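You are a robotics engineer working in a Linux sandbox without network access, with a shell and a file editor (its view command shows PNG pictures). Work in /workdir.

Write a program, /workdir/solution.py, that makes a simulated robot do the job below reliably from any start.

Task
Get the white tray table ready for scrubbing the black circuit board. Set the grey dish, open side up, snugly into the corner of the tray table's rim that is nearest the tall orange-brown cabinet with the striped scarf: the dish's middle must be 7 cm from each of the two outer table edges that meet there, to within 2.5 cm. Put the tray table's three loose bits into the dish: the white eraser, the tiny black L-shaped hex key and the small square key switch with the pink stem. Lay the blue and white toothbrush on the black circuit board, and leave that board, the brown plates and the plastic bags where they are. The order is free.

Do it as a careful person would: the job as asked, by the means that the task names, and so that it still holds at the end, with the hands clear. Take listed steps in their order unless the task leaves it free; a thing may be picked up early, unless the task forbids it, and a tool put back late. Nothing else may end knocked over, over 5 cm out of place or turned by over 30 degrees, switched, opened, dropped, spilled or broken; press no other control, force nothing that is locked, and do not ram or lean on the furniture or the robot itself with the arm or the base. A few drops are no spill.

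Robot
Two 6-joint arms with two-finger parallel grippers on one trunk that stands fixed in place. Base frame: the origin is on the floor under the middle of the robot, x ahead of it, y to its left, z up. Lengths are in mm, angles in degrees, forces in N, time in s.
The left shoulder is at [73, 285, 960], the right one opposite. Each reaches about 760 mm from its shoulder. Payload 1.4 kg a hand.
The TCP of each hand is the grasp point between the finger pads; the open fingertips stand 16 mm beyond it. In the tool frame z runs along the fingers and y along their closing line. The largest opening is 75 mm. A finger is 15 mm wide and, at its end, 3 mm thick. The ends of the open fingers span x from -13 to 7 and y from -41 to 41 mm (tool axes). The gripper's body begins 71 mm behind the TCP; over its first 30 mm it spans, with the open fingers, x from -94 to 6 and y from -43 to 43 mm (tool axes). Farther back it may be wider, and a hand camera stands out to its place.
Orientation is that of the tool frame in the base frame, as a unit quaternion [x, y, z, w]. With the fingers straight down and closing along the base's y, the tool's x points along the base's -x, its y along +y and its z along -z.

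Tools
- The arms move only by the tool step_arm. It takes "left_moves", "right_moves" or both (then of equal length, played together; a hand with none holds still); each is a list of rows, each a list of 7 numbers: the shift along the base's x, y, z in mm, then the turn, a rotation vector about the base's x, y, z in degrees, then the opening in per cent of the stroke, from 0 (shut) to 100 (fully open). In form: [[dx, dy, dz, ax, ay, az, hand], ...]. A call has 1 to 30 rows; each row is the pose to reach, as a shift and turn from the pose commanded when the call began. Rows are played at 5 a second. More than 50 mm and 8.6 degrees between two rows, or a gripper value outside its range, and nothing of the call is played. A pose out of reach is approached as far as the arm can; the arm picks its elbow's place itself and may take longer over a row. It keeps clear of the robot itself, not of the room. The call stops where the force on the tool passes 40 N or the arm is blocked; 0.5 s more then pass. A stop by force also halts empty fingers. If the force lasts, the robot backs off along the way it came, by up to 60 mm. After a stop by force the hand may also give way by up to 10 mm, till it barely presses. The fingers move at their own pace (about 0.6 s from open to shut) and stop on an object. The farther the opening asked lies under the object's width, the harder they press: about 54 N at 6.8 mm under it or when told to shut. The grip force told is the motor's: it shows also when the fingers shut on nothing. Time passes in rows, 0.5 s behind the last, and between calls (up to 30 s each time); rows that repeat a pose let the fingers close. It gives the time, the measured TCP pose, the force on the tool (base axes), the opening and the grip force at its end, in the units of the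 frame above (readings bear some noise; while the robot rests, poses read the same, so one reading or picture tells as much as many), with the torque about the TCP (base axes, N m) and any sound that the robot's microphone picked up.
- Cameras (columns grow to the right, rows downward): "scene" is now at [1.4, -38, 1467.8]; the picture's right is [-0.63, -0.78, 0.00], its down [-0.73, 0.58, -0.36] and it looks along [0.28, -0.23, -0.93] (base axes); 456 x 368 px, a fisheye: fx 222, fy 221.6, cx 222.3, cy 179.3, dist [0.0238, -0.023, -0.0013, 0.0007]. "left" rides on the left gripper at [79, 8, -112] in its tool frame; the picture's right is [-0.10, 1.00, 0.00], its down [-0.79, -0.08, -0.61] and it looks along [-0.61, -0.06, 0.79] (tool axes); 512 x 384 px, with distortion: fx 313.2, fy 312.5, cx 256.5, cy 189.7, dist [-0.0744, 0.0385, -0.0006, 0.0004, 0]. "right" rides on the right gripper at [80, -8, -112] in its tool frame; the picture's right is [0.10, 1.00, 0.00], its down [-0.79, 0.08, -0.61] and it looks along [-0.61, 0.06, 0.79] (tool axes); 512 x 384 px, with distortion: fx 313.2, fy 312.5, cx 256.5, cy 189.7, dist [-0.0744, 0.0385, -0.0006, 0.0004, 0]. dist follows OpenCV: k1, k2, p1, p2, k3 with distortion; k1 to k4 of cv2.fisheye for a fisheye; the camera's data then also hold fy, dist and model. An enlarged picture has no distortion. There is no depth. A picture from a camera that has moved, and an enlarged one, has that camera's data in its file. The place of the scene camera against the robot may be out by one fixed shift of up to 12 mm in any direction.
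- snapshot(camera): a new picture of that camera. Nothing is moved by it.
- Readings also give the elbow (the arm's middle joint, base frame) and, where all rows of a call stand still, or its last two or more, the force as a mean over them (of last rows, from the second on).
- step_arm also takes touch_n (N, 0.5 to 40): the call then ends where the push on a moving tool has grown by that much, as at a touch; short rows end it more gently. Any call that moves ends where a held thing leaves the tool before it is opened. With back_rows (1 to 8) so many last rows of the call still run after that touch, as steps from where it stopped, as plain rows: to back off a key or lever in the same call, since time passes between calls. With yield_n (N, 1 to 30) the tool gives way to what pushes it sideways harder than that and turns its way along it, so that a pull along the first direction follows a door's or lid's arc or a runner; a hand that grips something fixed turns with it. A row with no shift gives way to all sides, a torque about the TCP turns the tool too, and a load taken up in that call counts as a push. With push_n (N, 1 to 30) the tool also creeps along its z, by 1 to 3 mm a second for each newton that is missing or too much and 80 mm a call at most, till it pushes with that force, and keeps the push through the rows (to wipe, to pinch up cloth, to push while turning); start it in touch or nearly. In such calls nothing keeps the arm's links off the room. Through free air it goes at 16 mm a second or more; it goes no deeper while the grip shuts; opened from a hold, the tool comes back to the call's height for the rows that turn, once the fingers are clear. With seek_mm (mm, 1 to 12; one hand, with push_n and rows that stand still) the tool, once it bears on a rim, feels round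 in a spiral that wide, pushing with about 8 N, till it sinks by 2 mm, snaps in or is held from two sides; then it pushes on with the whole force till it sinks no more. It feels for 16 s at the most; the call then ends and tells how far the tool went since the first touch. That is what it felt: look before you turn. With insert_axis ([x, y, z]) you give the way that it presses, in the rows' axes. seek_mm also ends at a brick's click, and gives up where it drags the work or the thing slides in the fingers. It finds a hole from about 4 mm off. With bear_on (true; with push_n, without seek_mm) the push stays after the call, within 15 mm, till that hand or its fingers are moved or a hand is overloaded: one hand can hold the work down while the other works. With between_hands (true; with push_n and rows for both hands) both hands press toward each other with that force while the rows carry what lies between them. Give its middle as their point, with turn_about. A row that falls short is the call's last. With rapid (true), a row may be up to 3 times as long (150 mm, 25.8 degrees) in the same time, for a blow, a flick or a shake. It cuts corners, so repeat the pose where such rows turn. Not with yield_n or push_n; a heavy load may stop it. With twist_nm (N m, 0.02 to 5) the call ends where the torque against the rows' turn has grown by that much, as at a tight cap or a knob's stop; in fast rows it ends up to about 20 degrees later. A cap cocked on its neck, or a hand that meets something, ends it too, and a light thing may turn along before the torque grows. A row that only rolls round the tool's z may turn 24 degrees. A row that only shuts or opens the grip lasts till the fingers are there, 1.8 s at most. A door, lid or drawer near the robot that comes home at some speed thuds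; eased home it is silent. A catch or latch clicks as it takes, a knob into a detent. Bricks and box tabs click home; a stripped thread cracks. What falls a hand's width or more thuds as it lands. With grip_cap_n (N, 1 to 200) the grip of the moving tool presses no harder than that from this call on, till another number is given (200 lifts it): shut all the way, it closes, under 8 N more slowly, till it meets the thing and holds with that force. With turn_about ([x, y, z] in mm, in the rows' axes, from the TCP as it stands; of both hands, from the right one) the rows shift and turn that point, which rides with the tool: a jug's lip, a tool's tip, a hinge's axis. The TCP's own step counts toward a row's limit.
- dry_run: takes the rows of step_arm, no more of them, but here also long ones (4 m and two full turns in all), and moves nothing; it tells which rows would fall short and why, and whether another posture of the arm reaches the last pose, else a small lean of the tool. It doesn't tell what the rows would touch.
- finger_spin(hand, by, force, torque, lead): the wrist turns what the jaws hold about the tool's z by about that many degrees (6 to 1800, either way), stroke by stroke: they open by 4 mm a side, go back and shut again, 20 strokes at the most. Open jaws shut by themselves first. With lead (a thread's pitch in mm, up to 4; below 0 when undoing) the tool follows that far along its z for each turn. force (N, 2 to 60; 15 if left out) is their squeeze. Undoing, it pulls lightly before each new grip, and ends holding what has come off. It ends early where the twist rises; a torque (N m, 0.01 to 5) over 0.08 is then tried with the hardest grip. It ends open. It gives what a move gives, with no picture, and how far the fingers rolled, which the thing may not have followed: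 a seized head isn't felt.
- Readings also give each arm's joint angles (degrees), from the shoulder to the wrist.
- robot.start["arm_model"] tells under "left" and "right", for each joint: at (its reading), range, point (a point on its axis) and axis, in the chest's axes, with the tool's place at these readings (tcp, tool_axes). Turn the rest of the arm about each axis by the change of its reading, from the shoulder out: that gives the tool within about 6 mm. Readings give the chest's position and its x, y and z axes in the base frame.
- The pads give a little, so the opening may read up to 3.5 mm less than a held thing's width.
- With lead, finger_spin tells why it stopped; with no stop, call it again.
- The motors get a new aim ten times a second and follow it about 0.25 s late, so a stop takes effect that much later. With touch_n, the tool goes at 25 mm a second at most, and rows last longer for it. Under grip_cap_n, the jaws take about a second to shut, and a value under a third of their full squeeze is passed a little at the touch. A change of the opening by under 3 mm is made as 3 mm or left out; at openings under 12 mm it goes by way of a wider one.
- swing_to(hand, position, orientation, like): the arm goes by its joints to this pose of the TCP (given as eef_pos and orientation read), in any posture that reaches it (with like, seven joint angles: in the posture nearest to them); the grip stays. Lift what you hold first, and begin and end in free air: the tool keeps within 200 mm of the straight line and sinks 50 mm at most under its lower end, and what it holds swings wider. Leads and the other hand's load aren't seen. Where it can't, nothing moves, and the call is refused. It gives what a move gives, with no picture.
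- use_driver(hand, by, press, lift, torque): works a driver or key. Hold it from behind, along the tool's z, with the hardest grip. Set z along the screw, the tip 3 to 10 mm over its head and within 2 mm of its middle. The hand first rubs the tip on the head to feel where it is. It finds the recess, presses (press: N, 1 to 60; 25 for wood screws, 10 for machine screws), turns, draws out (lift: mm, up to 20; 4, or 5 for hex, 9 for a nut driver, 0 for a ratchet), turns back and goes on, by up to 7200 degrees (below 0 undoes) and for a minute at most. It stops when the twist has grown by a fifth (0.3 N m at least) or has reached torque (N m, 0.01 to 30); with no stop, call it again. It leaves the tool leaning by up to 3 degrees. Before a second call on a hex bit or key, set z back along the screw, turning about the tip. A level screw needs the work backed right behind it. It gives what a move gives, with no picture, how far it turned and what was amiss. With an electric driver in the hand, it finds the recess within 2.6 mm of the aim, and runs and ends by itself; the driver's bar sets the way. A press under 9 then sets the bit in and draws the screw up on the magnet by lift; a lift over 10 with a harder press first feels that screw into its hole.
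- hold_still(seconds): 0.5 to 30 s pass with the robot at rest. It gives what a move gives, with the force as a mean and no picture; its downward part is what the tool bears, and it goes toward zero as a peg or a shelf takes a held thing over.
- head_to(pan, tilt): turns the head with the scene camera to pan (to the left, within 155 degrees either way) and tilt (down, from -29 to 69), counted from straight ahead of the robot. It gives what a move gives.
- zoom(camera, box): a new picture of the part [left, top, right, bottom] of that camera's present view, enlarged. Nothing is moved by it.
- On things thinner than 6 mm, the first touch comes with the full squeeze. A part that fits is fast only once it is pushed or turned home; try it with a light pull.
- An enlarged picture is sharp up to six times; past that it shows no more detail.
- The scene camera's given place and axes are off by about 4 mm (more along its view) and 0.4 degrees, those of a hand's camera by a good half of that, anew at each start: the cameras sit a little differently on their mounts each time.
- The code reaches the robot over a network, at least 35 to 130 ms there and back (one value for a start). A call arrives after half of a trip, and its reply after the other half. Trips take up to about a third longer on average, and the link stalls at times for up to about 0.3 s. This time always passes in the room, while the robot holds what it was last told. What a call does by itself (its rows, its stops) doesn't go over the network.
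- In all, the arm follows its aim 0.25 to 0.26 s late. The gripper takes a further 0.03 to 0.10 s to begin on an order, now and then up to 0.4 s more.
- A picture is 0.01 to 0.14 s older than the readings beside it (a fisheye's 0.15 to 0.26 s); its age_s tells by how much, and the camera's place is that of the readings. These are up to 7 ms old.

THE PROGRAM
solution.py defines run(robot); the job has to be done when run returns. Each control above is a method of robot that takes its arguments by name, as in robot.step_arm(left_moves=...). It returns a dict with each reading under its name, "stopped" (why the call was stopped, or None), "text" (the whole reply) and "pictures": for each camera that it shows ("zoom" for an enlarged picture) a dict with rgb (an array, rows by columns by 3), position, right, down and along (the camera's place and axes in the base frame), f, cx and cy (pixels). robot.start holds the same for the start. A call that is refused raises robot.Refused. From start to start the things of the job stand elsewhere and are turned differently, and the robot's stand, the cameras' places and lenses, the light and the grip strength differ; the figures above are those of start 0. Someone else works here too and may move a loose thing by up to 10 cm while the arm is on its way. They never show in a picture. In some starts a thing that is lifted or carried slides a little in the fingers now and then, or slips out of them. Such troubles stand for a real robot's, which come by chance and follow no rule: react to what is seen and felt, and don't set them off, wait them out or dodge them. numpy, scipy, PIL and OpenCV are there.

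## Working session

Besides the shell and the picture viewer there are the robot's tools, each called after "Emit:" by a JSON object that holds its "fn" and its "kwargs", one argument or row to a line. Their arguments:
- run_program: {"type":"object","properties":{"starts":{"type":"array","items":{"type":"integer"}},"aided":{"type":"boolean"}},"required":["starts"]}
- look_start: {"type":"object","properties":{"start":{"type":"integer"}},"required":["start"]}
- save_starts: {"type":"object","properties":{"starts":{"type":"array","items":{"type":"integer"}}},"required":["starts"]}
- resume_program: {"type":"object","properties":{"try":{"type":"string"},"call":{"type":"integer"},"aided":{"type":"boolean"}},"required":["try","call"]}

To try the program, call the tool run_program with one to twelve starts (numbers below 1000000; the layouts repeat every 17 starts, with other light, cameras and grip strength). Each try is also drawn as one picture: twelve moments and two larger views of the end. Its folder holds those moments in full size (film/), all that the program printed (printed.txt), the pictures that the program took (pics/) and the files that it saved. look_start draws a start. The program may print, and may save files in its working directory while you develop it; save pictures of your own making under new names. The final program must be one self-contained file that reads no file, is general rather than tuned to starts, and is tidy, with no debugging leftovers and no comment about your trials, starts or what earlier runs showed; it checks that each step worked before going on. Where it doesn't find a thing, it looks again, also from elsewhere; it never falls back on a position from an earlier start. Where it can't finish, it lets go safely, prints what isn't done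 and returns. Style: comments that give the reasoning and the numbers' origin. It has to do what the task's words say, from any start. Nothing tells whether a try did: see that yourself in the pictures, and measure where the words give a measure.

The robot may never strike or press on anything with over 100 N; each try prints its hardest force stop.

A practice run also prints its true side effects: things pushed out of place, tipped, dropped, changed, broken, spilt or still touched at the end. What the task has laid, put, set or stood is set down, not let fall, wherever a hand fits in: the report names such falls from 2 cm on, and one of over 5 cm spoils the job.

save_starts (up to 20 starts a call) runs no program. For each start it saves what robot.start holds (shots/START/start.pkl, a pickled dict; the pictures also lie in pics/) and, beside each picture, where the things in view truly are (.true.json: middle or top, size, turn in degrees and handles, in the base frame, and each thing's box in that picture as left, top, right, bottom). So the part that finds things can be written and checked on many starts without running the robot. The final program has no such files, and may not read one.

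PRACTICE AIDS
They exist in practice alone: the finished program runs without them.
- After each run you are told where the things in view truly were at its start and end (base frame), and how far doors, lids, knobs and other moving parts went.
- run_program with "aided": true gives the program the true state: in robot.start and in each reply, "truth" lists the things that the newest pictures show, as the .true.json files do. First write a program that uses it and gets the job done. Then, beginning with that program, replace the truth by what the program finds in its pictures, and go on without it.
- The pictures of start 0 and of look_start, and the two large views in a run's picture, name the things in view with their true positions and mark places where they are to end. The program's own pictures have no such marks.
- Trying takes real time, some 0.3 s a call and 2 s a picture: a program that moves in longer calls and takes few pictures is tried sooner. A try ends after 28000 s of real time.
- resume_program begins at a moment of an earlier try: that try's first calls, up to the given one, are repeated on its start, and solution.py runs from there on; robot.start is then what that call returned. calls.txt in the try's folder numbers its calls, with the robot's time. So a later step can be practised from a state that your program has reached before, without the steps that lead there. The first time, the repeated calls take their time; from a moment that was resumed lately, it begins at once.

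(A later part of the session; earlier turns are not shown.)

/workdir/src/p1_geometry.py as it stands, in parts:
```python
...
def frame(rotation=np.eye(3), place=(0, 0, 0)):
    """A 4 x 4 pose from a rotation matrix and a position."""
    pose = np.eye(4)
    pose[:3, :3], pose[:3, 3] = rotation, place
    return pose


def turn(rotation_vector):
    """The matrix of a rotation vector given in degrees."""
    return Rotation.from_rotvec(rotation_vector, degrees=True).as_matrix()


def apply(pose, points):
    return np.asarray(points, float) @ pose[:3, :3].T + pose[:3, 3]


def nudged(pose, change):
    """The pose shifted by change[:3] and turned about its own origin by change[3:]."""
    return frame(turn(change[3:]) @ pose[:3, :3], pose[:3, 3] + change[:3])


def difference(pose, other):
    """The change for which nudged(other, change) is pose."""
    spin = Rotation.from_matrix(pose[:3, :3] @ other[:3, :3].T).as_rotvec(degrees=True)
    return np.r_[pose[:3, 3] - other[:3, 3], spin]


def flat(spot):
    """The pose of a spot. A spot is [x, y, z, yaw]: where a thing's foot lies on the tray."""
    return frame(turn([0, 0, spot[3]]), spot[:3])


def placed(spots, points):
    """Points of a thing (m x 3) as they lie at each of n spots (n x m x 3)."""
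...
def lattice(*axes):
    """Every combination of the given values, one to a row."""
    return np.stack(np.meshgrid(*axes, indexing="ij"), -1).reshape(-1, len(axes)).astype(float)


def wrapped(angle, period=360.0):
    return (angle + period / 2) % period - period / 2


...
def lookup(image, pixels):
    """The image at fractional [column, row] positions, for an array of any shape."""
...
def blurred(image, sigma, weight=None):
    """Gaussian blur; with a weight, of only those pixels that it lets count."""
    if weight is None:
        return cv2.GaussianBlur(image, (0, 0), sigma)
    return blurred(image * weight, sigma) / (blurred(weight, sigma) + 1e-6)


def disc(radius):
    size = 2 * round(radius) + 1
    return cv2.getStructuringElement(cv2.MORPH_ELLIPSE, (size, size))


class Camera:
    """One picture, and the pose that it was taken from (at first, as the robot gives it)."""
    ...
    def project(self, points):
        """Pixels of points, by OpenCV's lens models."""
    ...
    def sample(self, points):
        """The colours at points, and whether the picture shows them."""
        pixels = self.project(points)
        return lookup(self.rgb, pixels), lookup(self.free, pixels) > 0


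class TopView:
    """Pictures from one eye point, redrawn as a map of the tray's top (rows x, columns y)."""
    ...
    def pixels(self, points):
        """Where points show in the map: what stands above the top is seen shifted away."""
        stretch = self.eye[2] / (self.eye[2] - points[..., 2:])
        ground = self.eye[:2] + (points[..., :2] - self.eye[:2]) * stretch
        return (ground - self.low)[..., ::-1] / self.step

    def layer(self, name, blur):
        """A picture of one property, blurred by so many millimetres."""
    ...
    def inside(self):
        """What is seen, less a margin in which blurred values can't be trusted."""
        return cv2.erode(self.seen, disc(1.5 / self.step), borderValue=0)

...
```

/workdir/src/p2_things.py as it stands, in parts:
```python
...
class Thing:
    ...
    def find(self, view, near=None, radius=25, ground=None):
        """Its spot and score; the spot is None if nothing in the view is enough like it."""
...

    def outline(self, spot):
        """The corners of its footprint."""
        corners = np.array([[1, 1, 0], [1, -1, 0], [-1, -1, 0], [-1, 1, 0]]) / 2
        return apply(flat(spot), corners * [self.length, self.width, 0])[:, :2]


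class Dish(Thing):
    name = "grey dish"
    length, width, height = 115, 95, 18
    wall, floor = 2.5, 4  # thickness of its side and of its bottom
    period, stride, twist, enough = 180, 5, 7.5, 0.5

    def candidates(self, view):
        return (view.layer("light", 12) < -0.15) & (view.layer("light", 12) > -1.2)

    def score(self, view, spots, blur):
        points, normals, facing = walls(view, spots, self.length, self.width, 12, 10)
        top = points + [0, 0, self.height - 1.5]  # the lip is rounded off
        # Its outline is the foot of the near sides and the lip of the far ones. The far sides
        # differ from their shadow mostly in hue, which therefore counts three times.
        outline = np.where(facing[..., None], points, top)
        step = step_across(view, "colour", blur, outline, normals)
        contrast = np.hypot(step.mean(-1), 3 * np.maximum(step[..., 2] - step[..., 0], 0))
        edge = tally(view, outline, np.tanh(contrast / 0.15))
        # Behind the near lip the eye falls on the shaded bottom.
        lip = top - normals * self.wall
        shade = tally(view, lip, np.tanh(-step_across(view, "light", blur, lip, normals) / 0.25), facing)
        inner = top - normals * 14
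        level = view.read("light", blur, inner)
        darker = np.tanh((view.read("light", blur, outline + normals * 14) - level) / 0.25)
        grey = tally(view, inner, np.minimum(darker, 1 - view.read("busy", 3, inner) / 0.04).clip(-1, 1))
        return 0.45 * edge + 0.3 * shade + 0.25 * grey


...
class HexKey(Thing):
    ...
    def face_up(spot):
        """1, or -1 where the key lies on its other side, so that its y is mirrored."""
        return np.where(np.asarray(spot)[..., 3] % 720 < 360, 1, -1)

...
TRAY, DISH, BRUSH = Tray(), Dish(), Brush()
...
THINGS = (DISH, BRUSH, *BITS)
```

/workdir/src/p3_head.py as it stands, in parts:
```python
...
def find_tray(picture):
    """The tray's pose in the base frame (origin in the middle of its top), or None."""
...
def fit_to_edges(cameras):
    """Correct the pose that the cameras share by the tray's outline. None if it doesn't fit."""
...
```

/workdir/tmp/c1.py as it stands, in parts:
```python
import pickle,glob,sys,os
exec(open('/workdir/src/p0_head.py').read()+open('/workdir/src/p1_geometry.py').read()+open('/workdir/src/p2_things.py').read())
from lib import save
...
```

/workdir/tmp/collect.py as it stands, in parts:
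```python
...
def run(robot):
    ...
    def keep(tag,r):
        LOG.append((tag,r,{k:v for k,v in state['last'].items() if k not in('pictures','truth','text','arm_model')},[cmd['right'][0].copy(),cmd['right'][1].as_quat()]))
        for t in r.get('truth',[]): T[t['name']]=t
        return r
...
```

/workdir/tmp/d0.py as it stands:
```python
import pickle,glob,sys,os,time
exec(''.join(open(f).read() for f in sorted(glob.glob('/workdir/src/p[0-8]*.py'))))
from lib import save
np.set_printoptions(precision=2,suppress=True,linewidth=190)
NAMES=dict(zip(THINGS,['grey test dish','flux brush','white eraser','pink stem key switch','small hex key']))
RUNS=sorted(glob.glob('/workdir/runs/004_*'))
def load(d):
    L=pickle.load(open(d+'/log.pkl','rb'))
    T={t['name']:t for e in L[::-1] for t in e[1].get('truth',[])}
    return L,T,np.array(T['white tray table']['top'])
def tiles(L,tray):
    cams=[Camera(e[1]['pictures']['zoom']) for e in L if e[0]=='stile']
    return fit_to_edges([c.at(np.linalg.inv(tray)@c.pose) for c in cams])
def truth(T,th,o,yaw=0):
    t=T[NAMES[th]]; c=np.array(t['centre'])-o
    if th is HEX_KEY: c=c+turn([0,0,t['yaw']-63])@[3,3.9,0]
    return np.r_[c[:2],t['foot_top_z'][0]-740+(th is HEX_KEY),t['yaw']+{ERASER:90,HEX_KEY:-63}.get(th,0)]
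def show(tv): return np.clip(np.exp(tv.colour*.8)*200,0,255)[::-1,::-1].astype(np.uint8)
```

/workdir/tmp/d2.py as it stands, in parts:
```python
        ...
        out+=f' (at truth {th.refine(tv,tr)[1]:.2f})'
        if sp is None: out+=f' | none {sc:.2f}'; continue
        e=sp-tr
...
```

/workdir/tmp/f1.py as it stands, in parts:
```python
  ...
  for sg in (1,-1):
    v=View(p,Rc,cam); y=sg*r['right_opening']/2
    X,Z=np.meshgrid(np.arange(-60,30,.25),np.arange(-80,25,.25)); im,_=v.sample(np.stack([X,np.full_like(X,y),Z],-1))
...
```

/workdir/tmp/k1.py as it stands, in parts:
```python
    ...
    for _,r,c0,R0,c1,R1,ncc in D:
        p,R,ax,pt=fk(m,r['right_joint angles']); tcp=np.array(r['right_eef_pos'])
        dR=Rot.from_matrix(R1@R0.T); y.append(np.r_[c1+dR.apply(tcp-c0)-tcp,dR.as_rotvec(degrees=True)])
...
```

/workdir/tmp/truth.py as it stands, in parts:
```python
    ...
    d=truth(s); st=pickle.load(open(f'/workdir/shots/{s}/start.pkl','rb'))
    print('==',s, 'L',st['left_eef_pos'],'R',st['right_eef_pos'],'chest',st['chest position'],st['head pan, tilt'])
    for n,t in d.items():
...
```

View /workdir/tmp/a.png

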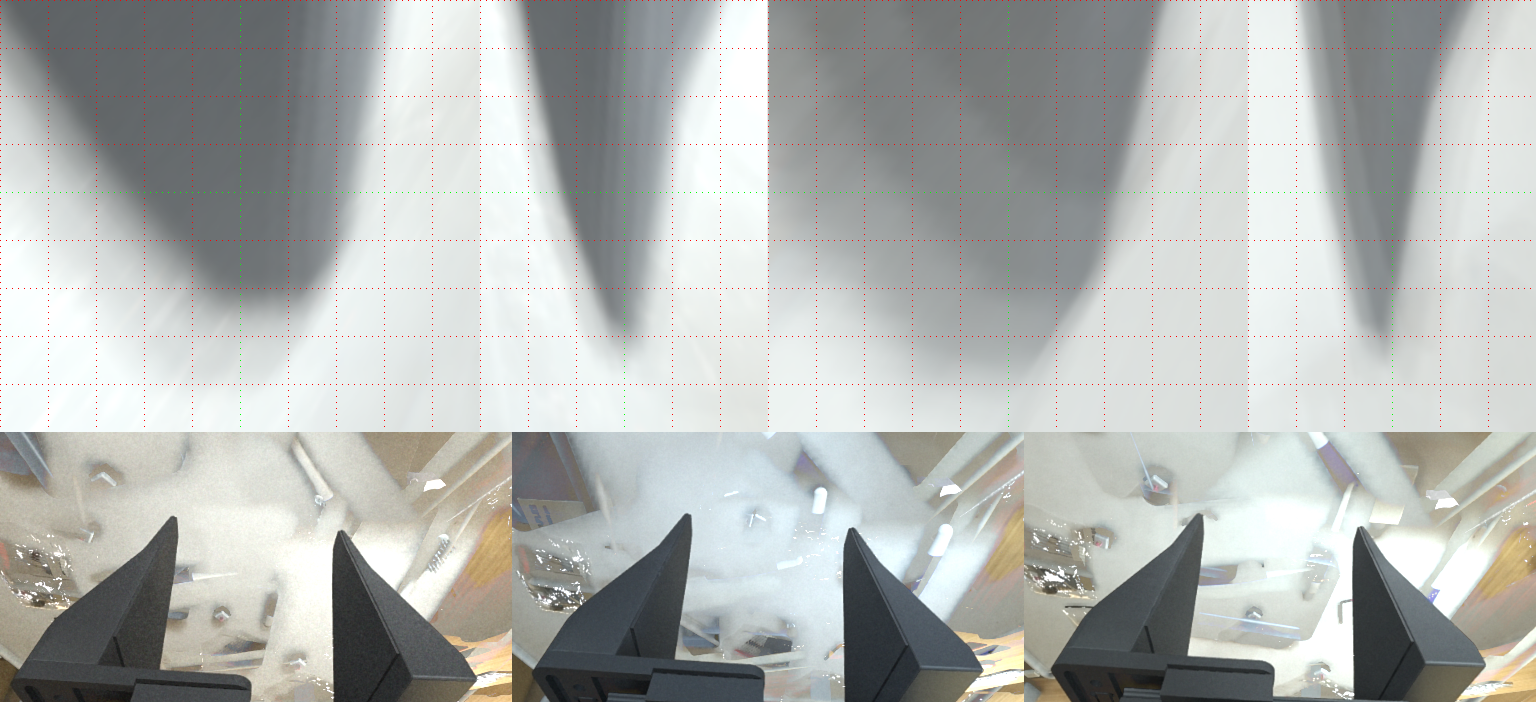

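```bash
cd /workdir/tmp; cat > d3.py <<'E'
from d0 import *
R=[]
for d in RUNS:
    L,T,o=load(d); H=[e for e in L if e[0]=='hand']
    p=dict(H[0][1]['pictures']['right']); r=H[0][2]
    tool=frame(Rotation.from_quat(r['right_orientation']).as_matrix(),r['right_eef_pos'])
    g=[e[1]['pictures']['right']['rgb'].mean(2) for e in H]
    g=np.max([a/np.percentile(a,80) for a in g],0).astype(np.float32)
    c=Camera(p); c=c.at(np.linalg.inv(tool)@c.pose); row=[]
    for sg in (1,-1):
        u,v=np.round(c.project([5,sg*39,15])).astype(int)
        patch=blurred(g,.7)[v-25:v+35,u-25:u+25]; dark=(patch<(np.percentile(patch,5)+np.percentile(patch,70))/2).astype(np.uint8)
        n,lab,st,_=cv2.connectedComponentsWithStats(dark); rr,cc=np.nonzero(lab==1+st[1:,4].argmax()); top=rr<rr.min()+4
        px=np.array([cc[top].mean()+u-25,rr[top].mean()+v-25])
        G=lattice(np.arange(-5,15,.05),sg*np.arange(30,48,.05),[15]); row+=list(G[np.linalg.norm(c.project(G)-px,axis=1).argmin()][:2])+list(px)
    R.append(row); print(np.array(row),c.eye)
R=np.array(R); print(R.mean(0),R.std(0))
E
python d3.py
```

```text
[  3.85  41.05 340.92 159.96   3.55 -38.95 172.33 145.81] [  79.4    -7.08 -111.98]
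[  5.2   39.25 339.9  157.68   5.45 -39.   174.48 143.  ] [  80.15   -8.1  -112.05]
[  5.25  38.55 337.76 156.79   5.4  -38.25 174.27 142.88] [  79.25   -7.42 -111.6 ]
[  2.9   40.9  342.3  160.77   3.5  -38.4  175.27 145.88] [  78.88   -7.79 -111.85]
[  4.15  39.75 339.45 159.72   4.9  -40.45 170.29 144.04] [  80.08   -7.46 -111.86]
[  3.3   40.45 340.14 160.72   3.7  -39.7  171.12 145.88] [  79.42   -7.37 -111.65]
[  4.35  41.2  342.88 157.88   4.85 -38.35 174.33 142.81] [  78.9    -7.18 -111.88]
[  5.05  40.2  340.04 157.92   5.7  -37.6  175.47 142.72] [  79.51   -7.46 -112.14]
[  5.85  37.75 338.15 153.85   6.3  -40.4  171.27 138.88] [  78.7    -7.68 -112.02]
[  6.3   40.4  343.45 154.72   6.55 -36.9  178.46 139.79] [  79.21   -7.95 -111.54]
[  4.7   37.2  335.35 157.1    4.7  -43.45 163.72 142.75] [  79.27   -7.91 -111.49]
[  2.8   39.95 340.16 161.8    3.55 -38.25 175.96 146.83] [  79.49   -8.17 -111.98]
[  4.47  39.72 340.04 158.24   4.85 -39.14 173.08 143.44] [1.08 1.24 2.17 2.34 1.04 1.64 3.6  2.34]
```

```bash
cd /workdir/src; cat >> p3_head.py <<'E'


class Survey:
    """What the head sees on the tray while both arms are out of the way."""

    def __init__(self, cameras, expected):
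        half = np.array([TRAY.length, TRAY.width]) / 2
        self.view = TopView(cameras, -half, half, 0.6)
        self.places = self.view.ground[..., :2]
        self.rim = (np.abs(self.places) > half - TRAY.rim_width).any(-1)
        self.board = self._board()
        self.spots = {}
        for thing in THINGS:  # the dish comes first: its floor carries what lies in it
            spot = None
            if expected.get(thing) is not None:
                spot, _ = thing.find(self.view, expected[thing], ground=self.support)
            if spot is None:
                spot, _ = thing.find(self.view, ground=self.support)
            if spot is not None:
                self.spots[thing] = spot
        self.bags = self._bags()

    def _board(self):
        """The largest black patch, with its pads and a brush that lies on it filled in."""
        step = self.view.step
        black = ((self.view.layer("light", 1) < -1.3) & ~self.rim).astype(np.uint8)
        black = cv2.morphologyEx(black, cv2.MORPH_OPEN, disc(2.5 / step))
        black = cv2.morphologyEx(black, cv2.MORPH_CLOSE, disc(11 / step))
        count, labels, stats, _ = cv2.connectedComponentsWithStats(black)
        areas = stats[1:, cv2.CC_STAT_AREA] * step ** 2
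        if count < 2 or areas.max() < 6000:  # half of the board's area, in square millimetres
            return np.zeros_like(self.rim)
        return labels == 1 + areas.argmax()

    def _bags(self):
        """The bags' contents: whatever else is darker than a shadow, or red."""
        step = self.view.step
        marks = (self.view.layer("light", 1) < -0.7) | (self.view.layer("pink", 1) > 0.3)
        marks &= ~self.covered(14) & ~self.grown(self.board, 10) & ~self.grown(self.rim, 8)
        marks = cv2.morphologyEx(marks.astype(np.uint8), cv2.MORPH_CLOSE, disc(10 / step))
        return self.grown(cv2.morphologyEx(marks, cv2.MORPH_OPEN, disc(4 / step)) > 0, 5)

    def grown(self, mask, millimetres):
        return cv2.distanceTransform((~mask).astype(np.uint8), cv2.DIST_L2, 5) * self.view.step <= millimetres

    def covered(self, margin):
        """Where the loose things are, with a margin."""
        mask = np.zeros_like(self.rim)
        for thing, spot in self.spots.items():
            mask |= thing.beyond(spot, self.places) < margin
        return mask

    def read(self, mask, places, height):
        """A mask's value under places, where what it marks has that height."""
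        points = np.concatenate([places, np.full_like(places[..., :1], height)], -1)
        return lookup(mask.astype(np.float32), self.view.pixels(points))

    def support(self, places):
        """The height at which a thing at each of the places would rest."""
        heights = np.where(self.read(self.board, places, BOARD_TOP) > 0.5, BOARD_TOP, 0.0)
        if DISH in self.spots:
            heights[DISH.beyond(self.spots[DISH], places) < 0] = DISH.floor
        return heights
E
python - <<'E'
s=open('/workdir/src/p2_things.py').read()
a=s.index('    def outline(self, spot):'); b=s.index('class Dish')
s=s[:a]+'''    def beyond(self, spot, places):
        """How far places lie outside its footprint; below 0 inside."""
        local = (places[..., :2] - spot[:2]) @ flat(spot)[:2, :2]
        return (np.abs(local) - [self.length / 2, self.width / 2]).max(-1)


'''+s[b:]
s+='BOARD_TOP = 8  # the circuit board on its two plates\n'
open('/workdir/src/p2_things.py','w').write(s)
E
cat > p4_calibration.py <<'E'

# ----------------------------------------------------------------- where the hand truly is

def hand_camera(picture):
    """A picture of the right hand's camera, less the open fingers and the gripper's body."""
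    camera = Camera(picture)
    hand = [[158, 135], [186, 133], [190, 290], [264, 290], [264, 335], [318, 335], [320, 175],
            [328, 146], [354, 146], [512, 310], [512, 384], [0, 384], [0, 275], [40, 240], [135, 175]]
    cv2.fillPoly(camera.free, [np.array(hand)], 0)
    return camera


def mount_error(cameras, mount):
    """How far the camera sits from its given place on the hand, told by the open fingertips."""
    # The fingers are the only thing that is dark in all the pictures.
    greys = [camera.rgb.mean(2) for camera in cameras]
    grey = blurred(np.max([grey / np.percentile(grey, 80) for grey in greys], 0), 0.7)
    camera, slopes, misses = cameras[0].at(mount), [], []
    for tip in ([4.7, 39.4, 15], [4.7, -39.4, 15]):  # their corners on the camera's side
        pixel = camera.project(tip)
        left, top = np.round(pixel).astype(int) - 25
        patch = grey[top:top + 60, left:left + 50]
        dark = patch < np.percentile(patch, [5, 70]).mean()
        _, labels, stats, _ = cv2.connectedComponentsWithStats(dark.astype(np.uint8))
        rows, columns = np.nonzero(labels == 1 + stats[1:, cv2.CC_STAT_AREA].argmax())
        end = rows < rows.min() + 4
        misses.extend([left + columns[end].mean(), top + rows[end].mean()] - pixel)
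        slopes.extend((camera.project(tip - np.eye(3)) - pixel).T)
    slopes, misses = np.array(slopes), np.array(misses)
    # Pixels are good to 0.5, the given place to 2.5 mm. A fit that leaves over 3 pixels is false.
    shift = np.linalg.solve(slopes.T @ slopes + np.eye(3) * (0.5 / 2.5) ** 2, slopes.T @ misses)
    return shift if np.abs(misses - slopes @ shift).max() < 3 and np.linalg.norm(shift) < 10 else np.zeros(3)


class Landmarks:
    """The fixed pattern on the tray as the head saw it, to tell where the hand's camera is."""

    def __init__(self, survey):
        view, every = survey.view, (slice(None, None, 2),) * 2
        heights = BOARD_TOP * survey.grown(survey.board, 8) + 4.0 * survey.bags
        heights = blurred(heights.astype(np.float32), 3)[every][..., None]
        self.points = view.ground[every] + (view.eye - view.ground[every]) * heights / view.eye[2]
        self.step = 2 * view.step
        self.light = view.layer("light", 0.5)[every]
        # Loose things may be moved, and the rim and the bags look different from every side.
        self.fixed = ~(survey.covered(14) | survey.grown(survey.rim, 6))[every]
        self.weight = np.where(survey.grown(survey.bags, 10), 0.15, 1.0)[every]

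    def _compare(self, camera, fine, coarse, stride=1):
        """Both pictures' detail between two sizes, and where it may be compared."""
        points = self.points[::stride, ::stride]
        colours, shown = camera.sample(points)
        steep = np.linalg.norm(points - camera.eye, axis=-1) < 3 * camera.eye[2]
        both = (shown & steep & self.fixed[::stride, ::stride]).astype(np.float32)
        size = self.step * stride
        seen, known = (blurred(image, fine / size, both) - blurred(image, coarse / size, both)
                       for image in (np.log(colours + 8).mean(2), self.light[::stride, ::stride]))
        return seen, known, cv2.erode(both, np.ones((3, 3))) > 0

    @staticmethod
    def _likeness(seen, known, both):
        seen, known = seen[both], known[both]
        return seen @ known / np.sqrt((seen @ seen) * (known @ known) + 1e-6) if both.sum() > 200 else 0.0

    def locate(self, camera, doubt):
        """The change of the camera's pose that fits best and its covariance, given that of the
        present pose (doubt); None where the pictures don't agree."""
        spread = np.sqrt(np.diag(doubt)[3:] + np.diag(doubt)[:3].mean() / 16)  # 4 mm look like a degree
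        steps = np.minimum(spread.round(), 4)
        turns = lattice([0], [0], [0], *(2 * np.arange(-n, n + 1) for n in steps))
        change = max(turns, key=lambda trial: self._likeness(
            *self._compare(camera.at(nudged(camera.pose, trial)), 3, 12, 4)))
        trust = np.linalg.inv(doubt)
        for fine, coarse, stride in [(4, 12, 2)] * 5 + [(2, 6, 1)] * 4 + [(1.2, 3.5, 1)] * 5:
            moved = camera.at(nudged(camera.pose, change))
            seen, known, both = self._compare(moved, fine, coarse, stride)
            if both.sum() < 200:
                return None
            seen *= np.linalg.norm(known[both]) / (np.linalg.norm(seen[both]) + 1e-6)
            # Gauss-Newton: how the brightness at each point changes with the camera's pose.
            slope = np.stack(np.gradient((seen + known) / 2, self.step * stride), -1)[both]
            rays = self.points[::stride, ::stride][both] - moved.eye
            slope = np.c_[slope, -(slope * rays[:, :2]).sum(1) / rays[:, 2]]
            slope = np.c_[slope, np.radians(np.cross(rays, slope))]
            miss = (seen - known)[both]
            weight = 20 * stride ** 2 * self.weight[::stride, ::stride][both] / (1 + (miss / 0.08) ** 2)
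            weight *= (150 / np.linalg.norm(rays, axis=1)) ** 2  # far points are blurred
            knowledge = slope.T @ (slope * weight[:, None])
            change = change + np.linalg.solve(knowledge + trust, slope.T @ (weight * miss) - trust @ change)
        self.last = self._likeness(seen, known, both)
        return (change, np.linalg.inv(knowledge + trust)) if self.last > 0.5 else None


class Calibration:
    """How the right hand's true pose differs from its reading: a Kalman filter on an offset of
    each joint, a shift and a turn of the whole arm, and a shift within the hand."""

    def __init__(self, model, chest):
        self.model, self.chest = model, chest
        self.errors = np.zeros(15)
        self.doubt = np.diag(np.r_[[1.5, 2, 2, 4, 2, 2], [15] * 3, [0.7] * 3, [3] * 3] ** 2.0)

    def _effects(self, angles, pose):
        """What each of the errors does to a pose that rides on the hand (6 x 15)."""
        link, place, columns = self.chest, pose[:3, 3], []
        for axis, point, rest, angle in zip(self.model["axis"], self.model["point"], self.model["at"], angles):
            if np.any(axis):  # one of the seven listed joints is a dummy
                line = link[:3, :3] @ axis
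                columns.append(np.r_[np.radians(np.cross(line, place - apply(link, point))), line])
                spin = turn(np.multiply(axis, angle - rest))
                link = link @ frame(spin, point - spin @ point)
        columns += [np.r_[axis, 0, 0, 0] for axis in np.eye(3)]
        columns += [np.r_[np.radians(np.cross(axis, place)), axis] for axis in np.eye(3)]
        columns += [np.r_[axis, 0, 0, 0] for axis in link[:3, :3].T]
        return np.array(columns).T

    def corrected(self, angles, pose):
        return nudged(pose, self._effects(angles, pose) @ self.errors)

    def learn(self, angles, tool, mount, camera, landmarks):
        """Take in one picture, made with the tool at that reading. Tells whether it fitted."""
        effects = self._effects(angles, tool @ mount)
        # Play in the joints leaves about 1 mm and 0.3 degrees that no offset explains.
        doubt = effects @ self.doubt @ effects.T + np.diag([1, 1, 1, 0.3, 0.3, 0.3]) ** 2
        fit = landmarks.locate(camera.at(self.corrected(angles, tool) @ mount), doubt)
        if fit is not None:
            gain = self.doubt @ effects.T @ np.linalg.inv(doubt)
            self.errors = self.errors + gain @ fit[0]
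            self.doubt = self.doubt - gain @ (doubt - fit[1]) @ gain.T
        self.fit = fit
        return fit is not None
E
cd ../tmp; cat > d4.py <<'E'
from d0 import *
def reading(r): return frame(Rotation.from_quat(r['right_orientation']).as_matrix(),r['right_eef_pos'])
for d in RUNS[int(sys.argv[1])::2]:
    L,T,o=load(d); tray=frame(place=o); inv=np.linalg.inv(tray); S=L[0][1]
    f=d+'/survey.pkl'
    t0=time.time(); sv=Survey(tiles(L,tray),{th:truth(T,th,o) for th in THINGS}); t1=time.time()
    lm=Landmarks(sv); given=np.linalg.inv(reading(S))@Camera(S['pictures']['right']).pose
    H=[e for e in L if e[0]=='hand']; cams=[hand_camera(e[1]['pictures']['right']) for e in H]
    me=mount_error(cams,given); mount=frame(place=me)@given
    cal=Calibration(S['arm_model']['right'],inv@frame(np.array(S['chest axes']).T,S['chest position'])); out=f'{d[-7:]} {me}'
    for e,c in zip(H,cams):
        ok=cal.learn(e[2]['right_joint angles'],inv@c.pose@np.linalg.inv(given),mount,c,lm); out+=f' {lm.last:.2f}'
        if ok: out+=f'({np.linalg.norm(cal.fit[0][:3]):.1f},{np.linalg.norm(cal.fit[0][3:]):.1f})'
    print(out,f'{t1-t0:.1f}s {time.time()-t1:.1f}s'); out='    '
    for th in THINGS:
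        e=[e for e in L if e[0]=='hover:'+NAMES[th]]
        if not e: continue
        e=e[0]; c=hand_camera(e[1]['pictures']['right']); tool=inv@c.pose@np.linalg.inv(given); q=e[2]['right_joint angles']
        c=c.at(cal.corrected(q,tool)@mount); s0=sv.spots[th]; r=th.length/2+35
        tv=TopView([c],s0[:2]-r,s0[:2]+r,.5); sp,sc=th.find(tv,s0,15)
        if sp is None: out+=f' | none {sc:.2f}'; continue
        er=sp-s0; out+=f' | {sc:.2f} {er[0]:4.1f} {er[1]:4.1f} {wrapped(er[3],th.period):4.1f}'
        fit=lm.locate(c,np.diag([3,3,3,1,1,1.])**2)
        if fit: out+=f' [{lm.last:.2f} dz {(nudged(c.pose,fit[0])@np.linalg.inv(mount)-cal.corrected(q,tool))[2,3]:4.1f}]'
    print(out)
E
export OMP_NUM_THREADS=1 OPENBLAS_NUM_THREADS=1; python d4.py 0 > o0 2>&1 & python d4.py 1 > o1 2>&1; wait; cat o0 o1
```

```text
_start1 [-0.63 -1.01  1.79] 0.84(4.1,2.2) 0.57(1.6,0.3) 0.93(1.5,0.2) 0.73(4.2,0.8) 0.60(1.3,0.2) 2.6s 4.1s
     | none 0.44 | 0.77  0.7  0.4  0.0 [0.76 dz -0.7] | none 0.19 | 0.98  0.1 -2.8 -0.9 | 0.95 -1.3  3.8 -0.7 [0.53 dz -0.9]
start14 [ 1.32 -0.39 -2.88] 0.78(8.9,6.1) 0.59(2.0,0.4) 0.90(2.2,0.3) 0.69(6.3,1.1) 0.50 1.6s 4.0s
     | 0.74 -0.3  1.1 -0.1 [0.56 dz  0.4] | 0.74 -0.6 -0.6  0.0 [0.76 dz -0.3] | 0.82 -0.5 -2.0 -0.7 [0.85 dz -0.0] | 0.98  2.4 -1.2  2.7 | 0.90 -0.8  0.8 -0.6 [0.57 dz  0.2]
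start16 [-0.76  0.32  2.14] 0.85(5.4,6.1) 0.59(2.5,0.2) 0.94(1.8,0.3) 0.79(3.2,0.1) 0.66(0.9,0.2) 2.0s 3.9s
     | 0.85 -2.6 -1.3  0.0 [0.66 dz  0.7] | 0.82 -1.1  0.4 -0.4 [0.91 dz  0.6] | 0.87  0.3  0.5 -0.7 [0.92 dz -0.3] | 0.97 -3.0 -3.4  7.5 | 0.91 -1.2  1.2 -1.2 [0.64 dz -0.5]
_start3 [-1.05 -1.27  1.24] 0.85(5.2,2.3) 0.64(1.2,0.3) 0.94(1.9,0.3) 0.77(1.9,0.4) 0.62(0.9,0.2) 1.5s 3.3s
     | 0.81 -2.4 -0.7  0.5 [0.65 dz  1.1] | 0.70 -0.2 -0.4  0.0 [0.84 dz  0.4] | 0.82 -1.5  3.1  0.7 [0.79 dz -0.1] | 0.98 -0.2 -2.8 -3.0 [0.52 dz  1.4] | 0.93 -0.4 -1.1 -0.1 [0.93 dz  0.0]
_start5 [-1.23  1.27 -1.27] 0.81(5.3,2.6) 0.53(2.6,0.3) 0.93(1.4,0.2) 0.74(2.6,0.5) 0.33 2.4s 4.8s
     | 0.54 -13.1 -0.9  6.1 [0.53 dz -0.2] | 0.75 -0.1  0.4  0.0 [0.79 dz -0.3] | 0.85 -1.5 -1.5  0.0 [0.71 dz  0.7] | 0.99  1.1 -1.0  0.0 [0.53 dz -1.1] | 0.92 -1.5  0.2  0.0 [0.88 dz  0.3]
_start8 [-1.63  3.    3.23] 0.86(13.6,4.8) 0.62(2.6,0.3) 0.95(2.1,0.1) 0.71(4.6,0.8) 0.62(1.7,0.3) 1.9s 3.6s
     | 0.72  0.9 -0.4 -0.4 [0.59 dz  1.9] | 0.71 -4.9  2.4 -1.1 [0.92 dz -0.1] | 0.81 -1.8  1.0 -1.6 [0.78 dz  0.5] | 0.99  0.2  0.7 -2.0 [0.73 dz  0.8] | 0.91  1.0 -2.1  0.6 [0.53 dz  1.4]
start10 [-0.27 -0.32 -1.09] 0.83(2.7,1.2) 0.57(1.1,0.4) 0.94(0.5,0.2) 0.74(3.2,0.5) 0.62(1.1,0.2) 1.7s 3.5s
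     | 0.67  2.2 -0.0  2.3 | 0.82 -0.1  1.6 -0.1 [0.83 dz -0.8] | 0.85 -0.1 -0.1  0.7 [0.87 dz  0.3] | 0.99 -0.5  2.7  2.7 | 0.89  0.4 -0.8  1.2 [0.52 dz  0.5]
start15 [ 1.03 -1.26  0.86] 0.86(5.0,3.1) 0.65(3.4,0.4) 0.95(1.2,0.2) 0.79(3.6,0.2) 0.60(1.0,0.2) 2.6s 4.0s
     | 0.64  4.3  0.0  3.8 | none 0.26 | 0.80 -1.2  1.3 -0.7 [0.79 dz  0.7] | 0.98 -0.1 -0.4 -0.9 [0.60 dz -0.5] | 0.96  0.4 -1.4  0.0 [0.72 dz  0.4]
start19 [-0.31 -0.43  2.46] 0.83(5.6,2.8) 0.61(1.5,0.3) 0.93(1.4,0.1) 0.77(2.5,0.3) 0.61(1.4,0.2) 2.5s 4.2s
     | 0.85  0.3 -2.8 -0.1 [0.50 dz -0.1] | 0.71 -0.3 -0.7  0.4 [0.79 dz -0.5] | 0.80 -1.0 -1.0  0.7 [0.92 dz -0.7] | 0.90 -2.2 -0.2  0.9 [0.83 dz -0.0] | 0.86 -0.9 -2.1 -1.3 [0.76 dz  0.0]
_start4 [ 0.24 -1.24 -1.72] 0.83(8.9,3.8) 0.56(1.4,0.3) 0.93(1.5,0.3) 0.75(3.4,0.3) 0.56(1.6,0.2) 2.4s 4.2s
     | 0.54  2.7 -2.1  3.8 [0.61 dz -0.4] | 0.77  1.2  0.2  0.0 [0.79 dz -1.1] | 0.64 -2.0 -0.6  0.0 [0.76 dz  0.1] | 0.98  2.1 -1.6  0.2 | 0.90  1.9 -2.2 -0.0 [0.51 dz -1.6]
_start7 [-0.46 -1.74 -2.28] 0.82(2.6,1.9) 0.60(3.7,0.4) 0.94(1.9,0.1) 0.72(3.2,0.5) 0.58(1.5,0.3) 1.5s 3.4s
     | 0.56 -1.3 -0.6 -0.9 [0.59 dz  1.2] | 0.75 -0.1  0.6  0.0 [0.77 dz -0.4] | 0.87 -2.3  3.4  0.8 [0.66 dz -0.8] | 0.99  0.4 -3.4  0.0 | 0.92  0.6 -2.7  0.0
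_start9 [ 1.96 -0.78 -0.72] 0.84(7.3,2.3) 0.63(1.7,0.4) 0.94(1.3,0.3) 0.75(1.3,0.5) 0.68(1.0,0.2) 1.7s 3.2s
     | 0.84 -3.0 -1.5  0.0 [0.64 dz  1.1] | 0.72 -0.6  0.1  0.4 [0.76 dz -0.1] | 0.67 -2.3  1.4  0.8 [0.66 dz -0.5] | 0.90 -0.2 -2.4 18.8 [0.65 dz  0.4] | 0.84 -1.0 -1.2 -4.4 [0.68 dz  0.4]
```

```bash
cd /workdir/src; cat > p5_arm.py <<'E'

# ----------------------------------------------------------------- the arm

DOWN = turn([0, 180, 0])  # fingers straight down, closing along y, the camera on the -x side
TIP = 16  # from the TCP to the fingertips
STROKE = 75


class Setback(Exception):
    """A step went wrong; the job goes on from a new look at the tray."""


def tips_at(place, yaw=0.0, lean=0.0):
    """The tool's pose with its fingertips at a place. Lean tips the wrist back toward the camera."""
    rotation = turn([0, 0, yaw]) @ turn([0, -lean, 0]) @ DOWN
    return frame(rotation, np.asarray(place, float) - TIP * rotation[:, 2])


def tips_of(pose):
    return apply(pose, [0, 0, TIP])


def raised(pose, millimetres):
    return frame(place=(0, 0, millimetres)) @ pose


def reading(reply, side="right"):
    return frame(Rotation.from_quat(reply[side + "_orientation"]).as_matrix(), reply[side + "_eef_pos"])


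def rows(change, opening, count):
    """A straight move in even rows for step_arm."""
    return [[*(change * k / count), 100 * opening / STROKE] for k in range(1, count + 1)]


class Hand:
    """The right hand, moved in the tray's frame by where it truly is."""

    def __init__(self, robot, tray, reply):
        self.robot, self.tray, self.reply = robot, tray, reply
        start, self.from_base = robot.start, np.linalg.inv(tray)
        chest = frame(np.transpose(start["chest axes"]), start["chest position"])
        self.calibration = Calibration(start["arm_model"]["right"], self.from_base @ chest)
        self.given_mount = np.linalg.inv(reading(start)) @ Camera(start["pictures"]["right"]).pose
        self.mount = self.given_mount
        self.opening = STROKE  # as commanded

    @property
    def angles(self):
        return self.reply["right_joint angles"]

    @property
    def pose(self):
        return self.calibration.corrected(self.angles, self.from_base @ reading(self.reply))

    def snapshot(self):
        """A picture, and the tool's reading at the moment that it was taken."""
        camera = hand_camera(self.robot.snapshot(camera="right")["pictures"]["right"])
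        return camera, self.from_base @ camera.pose @ np.linalg.inv(self.given_mount)

    def look(self, place, radius):
        """What its camera shows round a place."""
        camera, tool = self.snapshot()
        camera = camera.at(self.calibration.corrected(self.angles, tool) @ self.mount)
        return TopView([camera], place[:2] - radius, place[:2] + radius, 0.5)

    def shift(self, change, speed=100, rest=1):
        """Change the commanded pose, at so many millimetres (or a third as many degrees) a second."""
        change = (np.reshape(change, (2, 3)) @ self.tray[:3, :3].T).ravel()
        size = max(np.linalg.norm(change[:3]), 4 * np.linalg.norm(change[3:]))
        moves = rows(change, self.opening, int(np.clip(np.ceil(5 * size / speed), 1, 30 - rest)))
        self.reply = self.robot.step_arm(right_moves=moves + moves[-1:] * rest)
        if self.reply["stopped"]:
            raise Setback(f"the arm stopped: {self.reply['stopped']}")

    def move(self, goal, speed=100, within=2.0, tries=3):
        """Go to a pose. Friction leaves the soft arm short of it, so what is left is added on."""
        for _ in range(tries):
            left = difference(goal, self.pose)
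            if max(np.linalg.norm(left[:3]), 1.5 * np.linalg.norm(left[3:])) < within:
                break
            self.shift(left, speed)

    def grip(self, opening):
        """Open or shut the fingers, and tell the opening that they come to."""
        self.opening = opening
        self.shift(np.zeros(6), rest=3)
        return self.reply["right_opening"]
E
cat > dev.py <<'E'

# ---- development only
import pickle as _pickle
class _Recorder:
    def __init__(s, robot):
        s._r = robot; s.start = robot.start; s.Refused = robot.Refused; s.log = [('start', {}, robot.start)]
    def __getattr__(s, name):
        f = getattr(s._r, name)
        def call(**kw):
            r = f(**kw); s.log.append((name, kw, r)); return r
        return call
NOTES = []
def note(*a, **k):
    NOTES.append((len(_REC.log), a, k))
_inner_run = run
def run(robot):
    global _REC
    _REC = _Recorder(robot)
    np.set_printoptions(precision=1, suppress=True, linewidth=200)
    try:
        _inner_run(_REC)
    finally:
        _pickle.dump((_REC.log, NOTES), open('log.pkl', 'wb'))
E
cat > x1.py <<'E'

def park(robot, reply):
    goals = {"left": frame(DOWN, (280, 260, 960)), "right": frame(DOWN, (280, -335, 1000))}
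    return robot.step_arm(**{side + "_moves": rows(difference(goal, reading(reply, side)), STROKE, 12) for side, goal in goals.items()})

def survey(robot, overview, tray, expected):
    cameras = []
    for corner in lattice((-1, 1), (-1, 1)):
        quarter = lattice((-10, TRAY.length / 2 + 30), (-10, TRAY.width / 2 + 25), (0, 15)) * [*corner, 1]
        pixels = overview.project(apply(tray, quarter))
        box = [*np.floor(pixels.min(0)).tolist(), *np.ceil(pixels.max(0)).tolist()]
        camera = Camera(robot.zoom(camera="scene", box=box)["pictures"]["zoom"])
        cameras.append(camera.at(np.linalg.inv(tray) @ camera.pose))
    return Survey(fit_to_edges(cameras), expected)

def setup(robot):
    reply = park(robot, robot.start)
    reply = robot.head_to(pan=0, tilt=55)
    picture = robot.snapshot(camera="scene")["pictures"]["scene"]
    tray = find_tray(picture)
    sv = survey(robot, Camera(picture), tray, {})
    hand = Hand(robot, tray, reply)
    lm = Landmarks(sv); cams = []
    for p, yaw, lean in [([-190,-40,140],0,0),([-150,-90,100],70,0),([-120,0,100],-50,0),([-50,50,70],10,20),([-170,-60,60],20,0)]:
        hand.move(tips_at(p, yaw, lean), 150, tries=1)
        cam, tool = hand.snapshot(); cams.append((cam, tool, hand.angles))
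    hand.mount = frame(place=mount_error([c[0] for c in cams], hand.given_mount)) @ hand.given_mount
    for cam, tool, q in cams:
        hand.calibration.learn(q, tool, hand.mount, cam, lm); note('cal', lm.last)
    return hand, sv

def run(robot):
    hand, sv = setup(robot)
    def say(tag):
        r = hand.reply; note(tag, tips_of(hand.pose), np.array(r['right_ft_force']), r['right_opening'], r['right_grip_force'], difference(hand.pose, goal)[3:])
    def down(n, step=2):
        for i in range(n): hand.shift([0,0,-step,0,0,0], 25); say('  down')
    sp = sv.spots[HEX_KEY]; note('key', sp)
    p = placed(sp, [[2, -5.5 * HEX_KEY.face_up(sp), 0]])[0, 0]; yaw = wrapped(sp[3], 180)
    r = np.hypot(*(apply(hand.tray, p)[:2] - [60, -300])); lean = np.clip((r - 440) / 4, 0, 32)
    goal = tips_at(p + [0,0,45], yaw, lean); hand.move(goal); say('hover')
    sp, sc = HEX_KEY.find(hand.look(sp, 50), sp, 15); note('seen', sp, sc)
    p = placed(sp, [[2, -5.5 * HEX_KEY.face_up(sp), 0]])[0, 0]; yaw = wrapped(sp[3], 180)
    hand.grip(24)
    goal = tips_at(p + [0,0,6], yaw, lean); note('goal', tips_of(goal))
    for i in range(3): hand.move(goal, 60, 0.5, 1); say('move')
    hand.snapshot()
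    down(9)
    hand.snapshot()
    hand.grip(0); say('shut'); hand.snapshot()
    goal = tips_at(p + [0,0,25], yaw, lean)
    for i in range(3): hand.move(goal, 60, 0.5, 1); say('lift')
    hand.snapshot()
    goal = tips_at([-200, -130, 25], yaw, lean)
    for i in range(3): hand.move(goal, 100, 0.5, 1); say('carry')
    goal = raised(goal, -23)
    for i in range(3): hand.move(goal, 60, 0.5, 1); say('lower')
    hand.grip(20); say('open'); hand.move(raised(goal, 40)); hand.grip(0)
    goal = tips_at([-150, -192.5, 18], 0, 0); hand.move(raised(goal, 20)); hand.move(goal); say('rim')
    down(11)
    hand.move(raised(goal, 60)); say('up')
E
cat > ../build.sh <<'E'
#!/bin/sh
cd /workdir/src; cat p[0-8]*.py "$@" > ../solution.py
E
chmod +x ../build.sh; ../build.sh x1.py dev.py; cat > ../tmp/notes.py <<'E'
import pickle,sys,numpy as np
np.set_printoptions(precision=1,suppress=True,linewidth=200)
for d in sys.argv[1:]:
    log,N=pickle.load(open(d+'/log.pkl','rb')); print('==',d,len(log))
    for i,a,k in N: print(i,*[round(float(x),2) if isinstance(x,(float,np.floating)) else x for x in a])
E
```

```text
(no output)
```

Emit:
{"fn": "run_program", "kwargs": {
  "starts": [3,8],
  "aided": true
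}}

```text
start 3: the program ran to its end; ended at 91 s after 68 calls; force stops 0; side effects: none; picture: runs/005_start3/film.png
truly, at the start (base frame, mm): grey test dish middle [491.0, -275.0, 749.0], turned 5.0 degrees; white tray table top [550.0, -150.0, 740.0], turned 180.0 degrees; white eraser middle [327.0, -169.0, 746.0], turned -162.0 degrees; test dish top [491.0, -275.0, 744.0], turned 5.0 degrees; small hex key middle [403.0, -172.0, 742.0], turned -143.0 degrees; flux brush middle [470.0, -108.0, 748.0], turned 179.0 degrees; black circuit board middle [468.0, -37.0, 747.0], turned 180.0 degrees; flat pin box middle [368.0, -406.0, 703.0], turned 160.0 degrees; brown stepped plate middle [466.0, -36.0, 744.0], turned 180.0 degrees; brown stepped plate middle [466.0, -36.0, 741.0], turned 180.0 degrees; kitchen scale middle [330.0, 230.0, 749.0], turned 180.0 degrees; small white carton middle [472.0, -406.0, 711.0], turned -178.0 degrees; striped scarf middle [121.0, -456.0, 776.0]; coiled black cable middle [540.0, -416.0, 701.0]; black shawl middle [165.0, -488.0, 671.0]; audio jack middle [607.0, 7.0, 743.0], turned 173.0 degrees
truly, at the end (base frame, mm): grey test dish middle [491.0, -275.0, 749.0], turned 5.0 degrees; white tray table top [550.0, -150.0, 740.0], turned 180.0 degrees; white eraser middle [327.0, -169.0, 746.0], turned -162.0 degrees; test dish top [491.0, -275.0, 744.0], turned 5.0 degrees; small hex key middle [352.0, -280.0, 742.0], turned -142.0 degrees; pink stem key switch middle [577.0, -170.0, 747.0], turned -96.0 degrees; flux brush middle [470.0, -108.0, 748.0], turned 179.0 degrees; black circuit board middle [468.0, -37.0, 747.0], turned 180.0 degrees; flat pin box middle [368.0, -406.0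, 703.0], turned 160.0 degrees; small white carton middle [472.0, -406.0, 711.0], turned -178.0 degrees; coiled black cable middle [540.0, -416.0, 701.0]; kitchen scale middle [330.0, 230.0, 749.0], turned 180.0 degrees; card coaster middle [611.0, -402.0, 701.0], turned -155.0 degrees; sponge middle [275.0, 450.0, 756.0]; small maroon notebook middle [666.0, -418.0, 704.0], turned 180.0 degrees; wide pink and cream diode strip middle [649.0, -169.0, 742.0], turned 146.0 degrees
truly, parts that move: kitchen scale tare button slides from 0 (shut) to 2 (open) mm: -0 at the start, -0 to -0 on the way, -0 at the end

start 8: the program crashed; ended at 69 s after 46 calls; force stops 1, the hardest at 40 N; side effects: hex key near is still touched; picture: runs/005_start8/film.png
truly, at the start (base frame, mm): grey test dish middle [510.0, -270.0, 749.0], turned -180.0 degrees; white tray table top [550.0, -150.0, 740.0], turned -180.0 degrees; white eraser middle [368.0, -184.0, 746.0], turned 11.0 degrees; test dish top [510.0, -270.0, 744.0], turned -180.0 degrees; small hex key middle [560.0, -179.0, 742.0], turned 43.0 degrees; pink stem key switch middle [491.0, -149.0, 747.0], turned -92.0 degrees; flux brush middle [404.0, -114.0, 748.0], turned -4.0 degrees; black circuit board middle [468.0, -36.0, 747.0], turned 180.0 degrees; brown stepped plate middle [466.0, -36.0, 744.0], turned 180.0 degrees; brown stepped plate middle [466.0, -36.0, 741.0], turned 180.0 degrees; flat pin box middle [368.0, -406.0, 703.0], turned 160.0 degrees; striped scarf middle [121.0, -456.0, 776.0]; kitchen scale middle [330.0, 230.0, 749.0], turned 180.0 degrees; small white carton middle [472.0, -406.0, 711.0], turned -178.0 degrees; narrow red and cream diode strip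 middle [605.0, -34.0, 742.0], turned 93.0 degrees; audio jack middle [607.0, 7.0, 743.0], turned 173.0 degrees
truly, at the end (base frame, mm): grey test dish middle [510.0, -270.0, 749.0], turned -180.0 degrees; white tray table top [550.0, -150.0, 740.0], turned -180.0 degrees; white eraser middle [368.0, -184.0, 746.0], turned 11.0 degrees; test dish top [510.0, -270.0, 744.0], turned -180.0 degrees; small hex key middle [347.0, -273.0, 742.0], turned 44.0 degrees; pink stem key switch middle [491.0, -149.0, 747.0], turned -92.0 degrees; flux brush middle [404.0, -114.0, 748.0], turned -4.0 degrees; black circuit board middle [468.0, -36.0, 747.0], turned 180.0 degrees; flat pin box middle [368.0, -406.0, 703.0], turned 160.0 degrees; small white carton middle [472.0, -406.0, 711.0], turned -178.0 degrees; kitchen scale middle [330.0, 230.0, 749.0], turned 180.0 degrees; coiled black cable middle [540.0, -416.0, 701.0]; brown stepped plate middle [466.0, -36.0, 744.0], turned 180.0 degrees; brown stepped plate middle [466.0, -36.0, 741.0], turned 180.0 degrees; sponge middle [275.0, 450.0, 756.0]; striped scarf middle [121.0, -456.0, 776.0]
Traceback (most recent call last):
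  File "solution.py", line 871, in run
    _inner_run(_REC)
    ~~~~~~~~~~^^^^^^
  File "solution.py", line 846, in run
    for i in range(3): hand.move(goal, 60, 0.5, 1); say('lower')
                       ~~~~~~~~~^^^^^^^^^^^^^^^^^^
  File "solution.py", line 783, in move
    self.shift(left, speed)
    ~~~~~~~~~~^^^^^^^^^^^^^
  File "solution.py", line 775, in shift
    raise Setback(f"the arm stopped: {self.reply['stopped']}")
<run_path>.Setback: the arm stopped: stopped in row 3 (right hand): the force on the tool passed its limit at 40 N (the readings are from after the stop); the commanded pose is now the measured one
```

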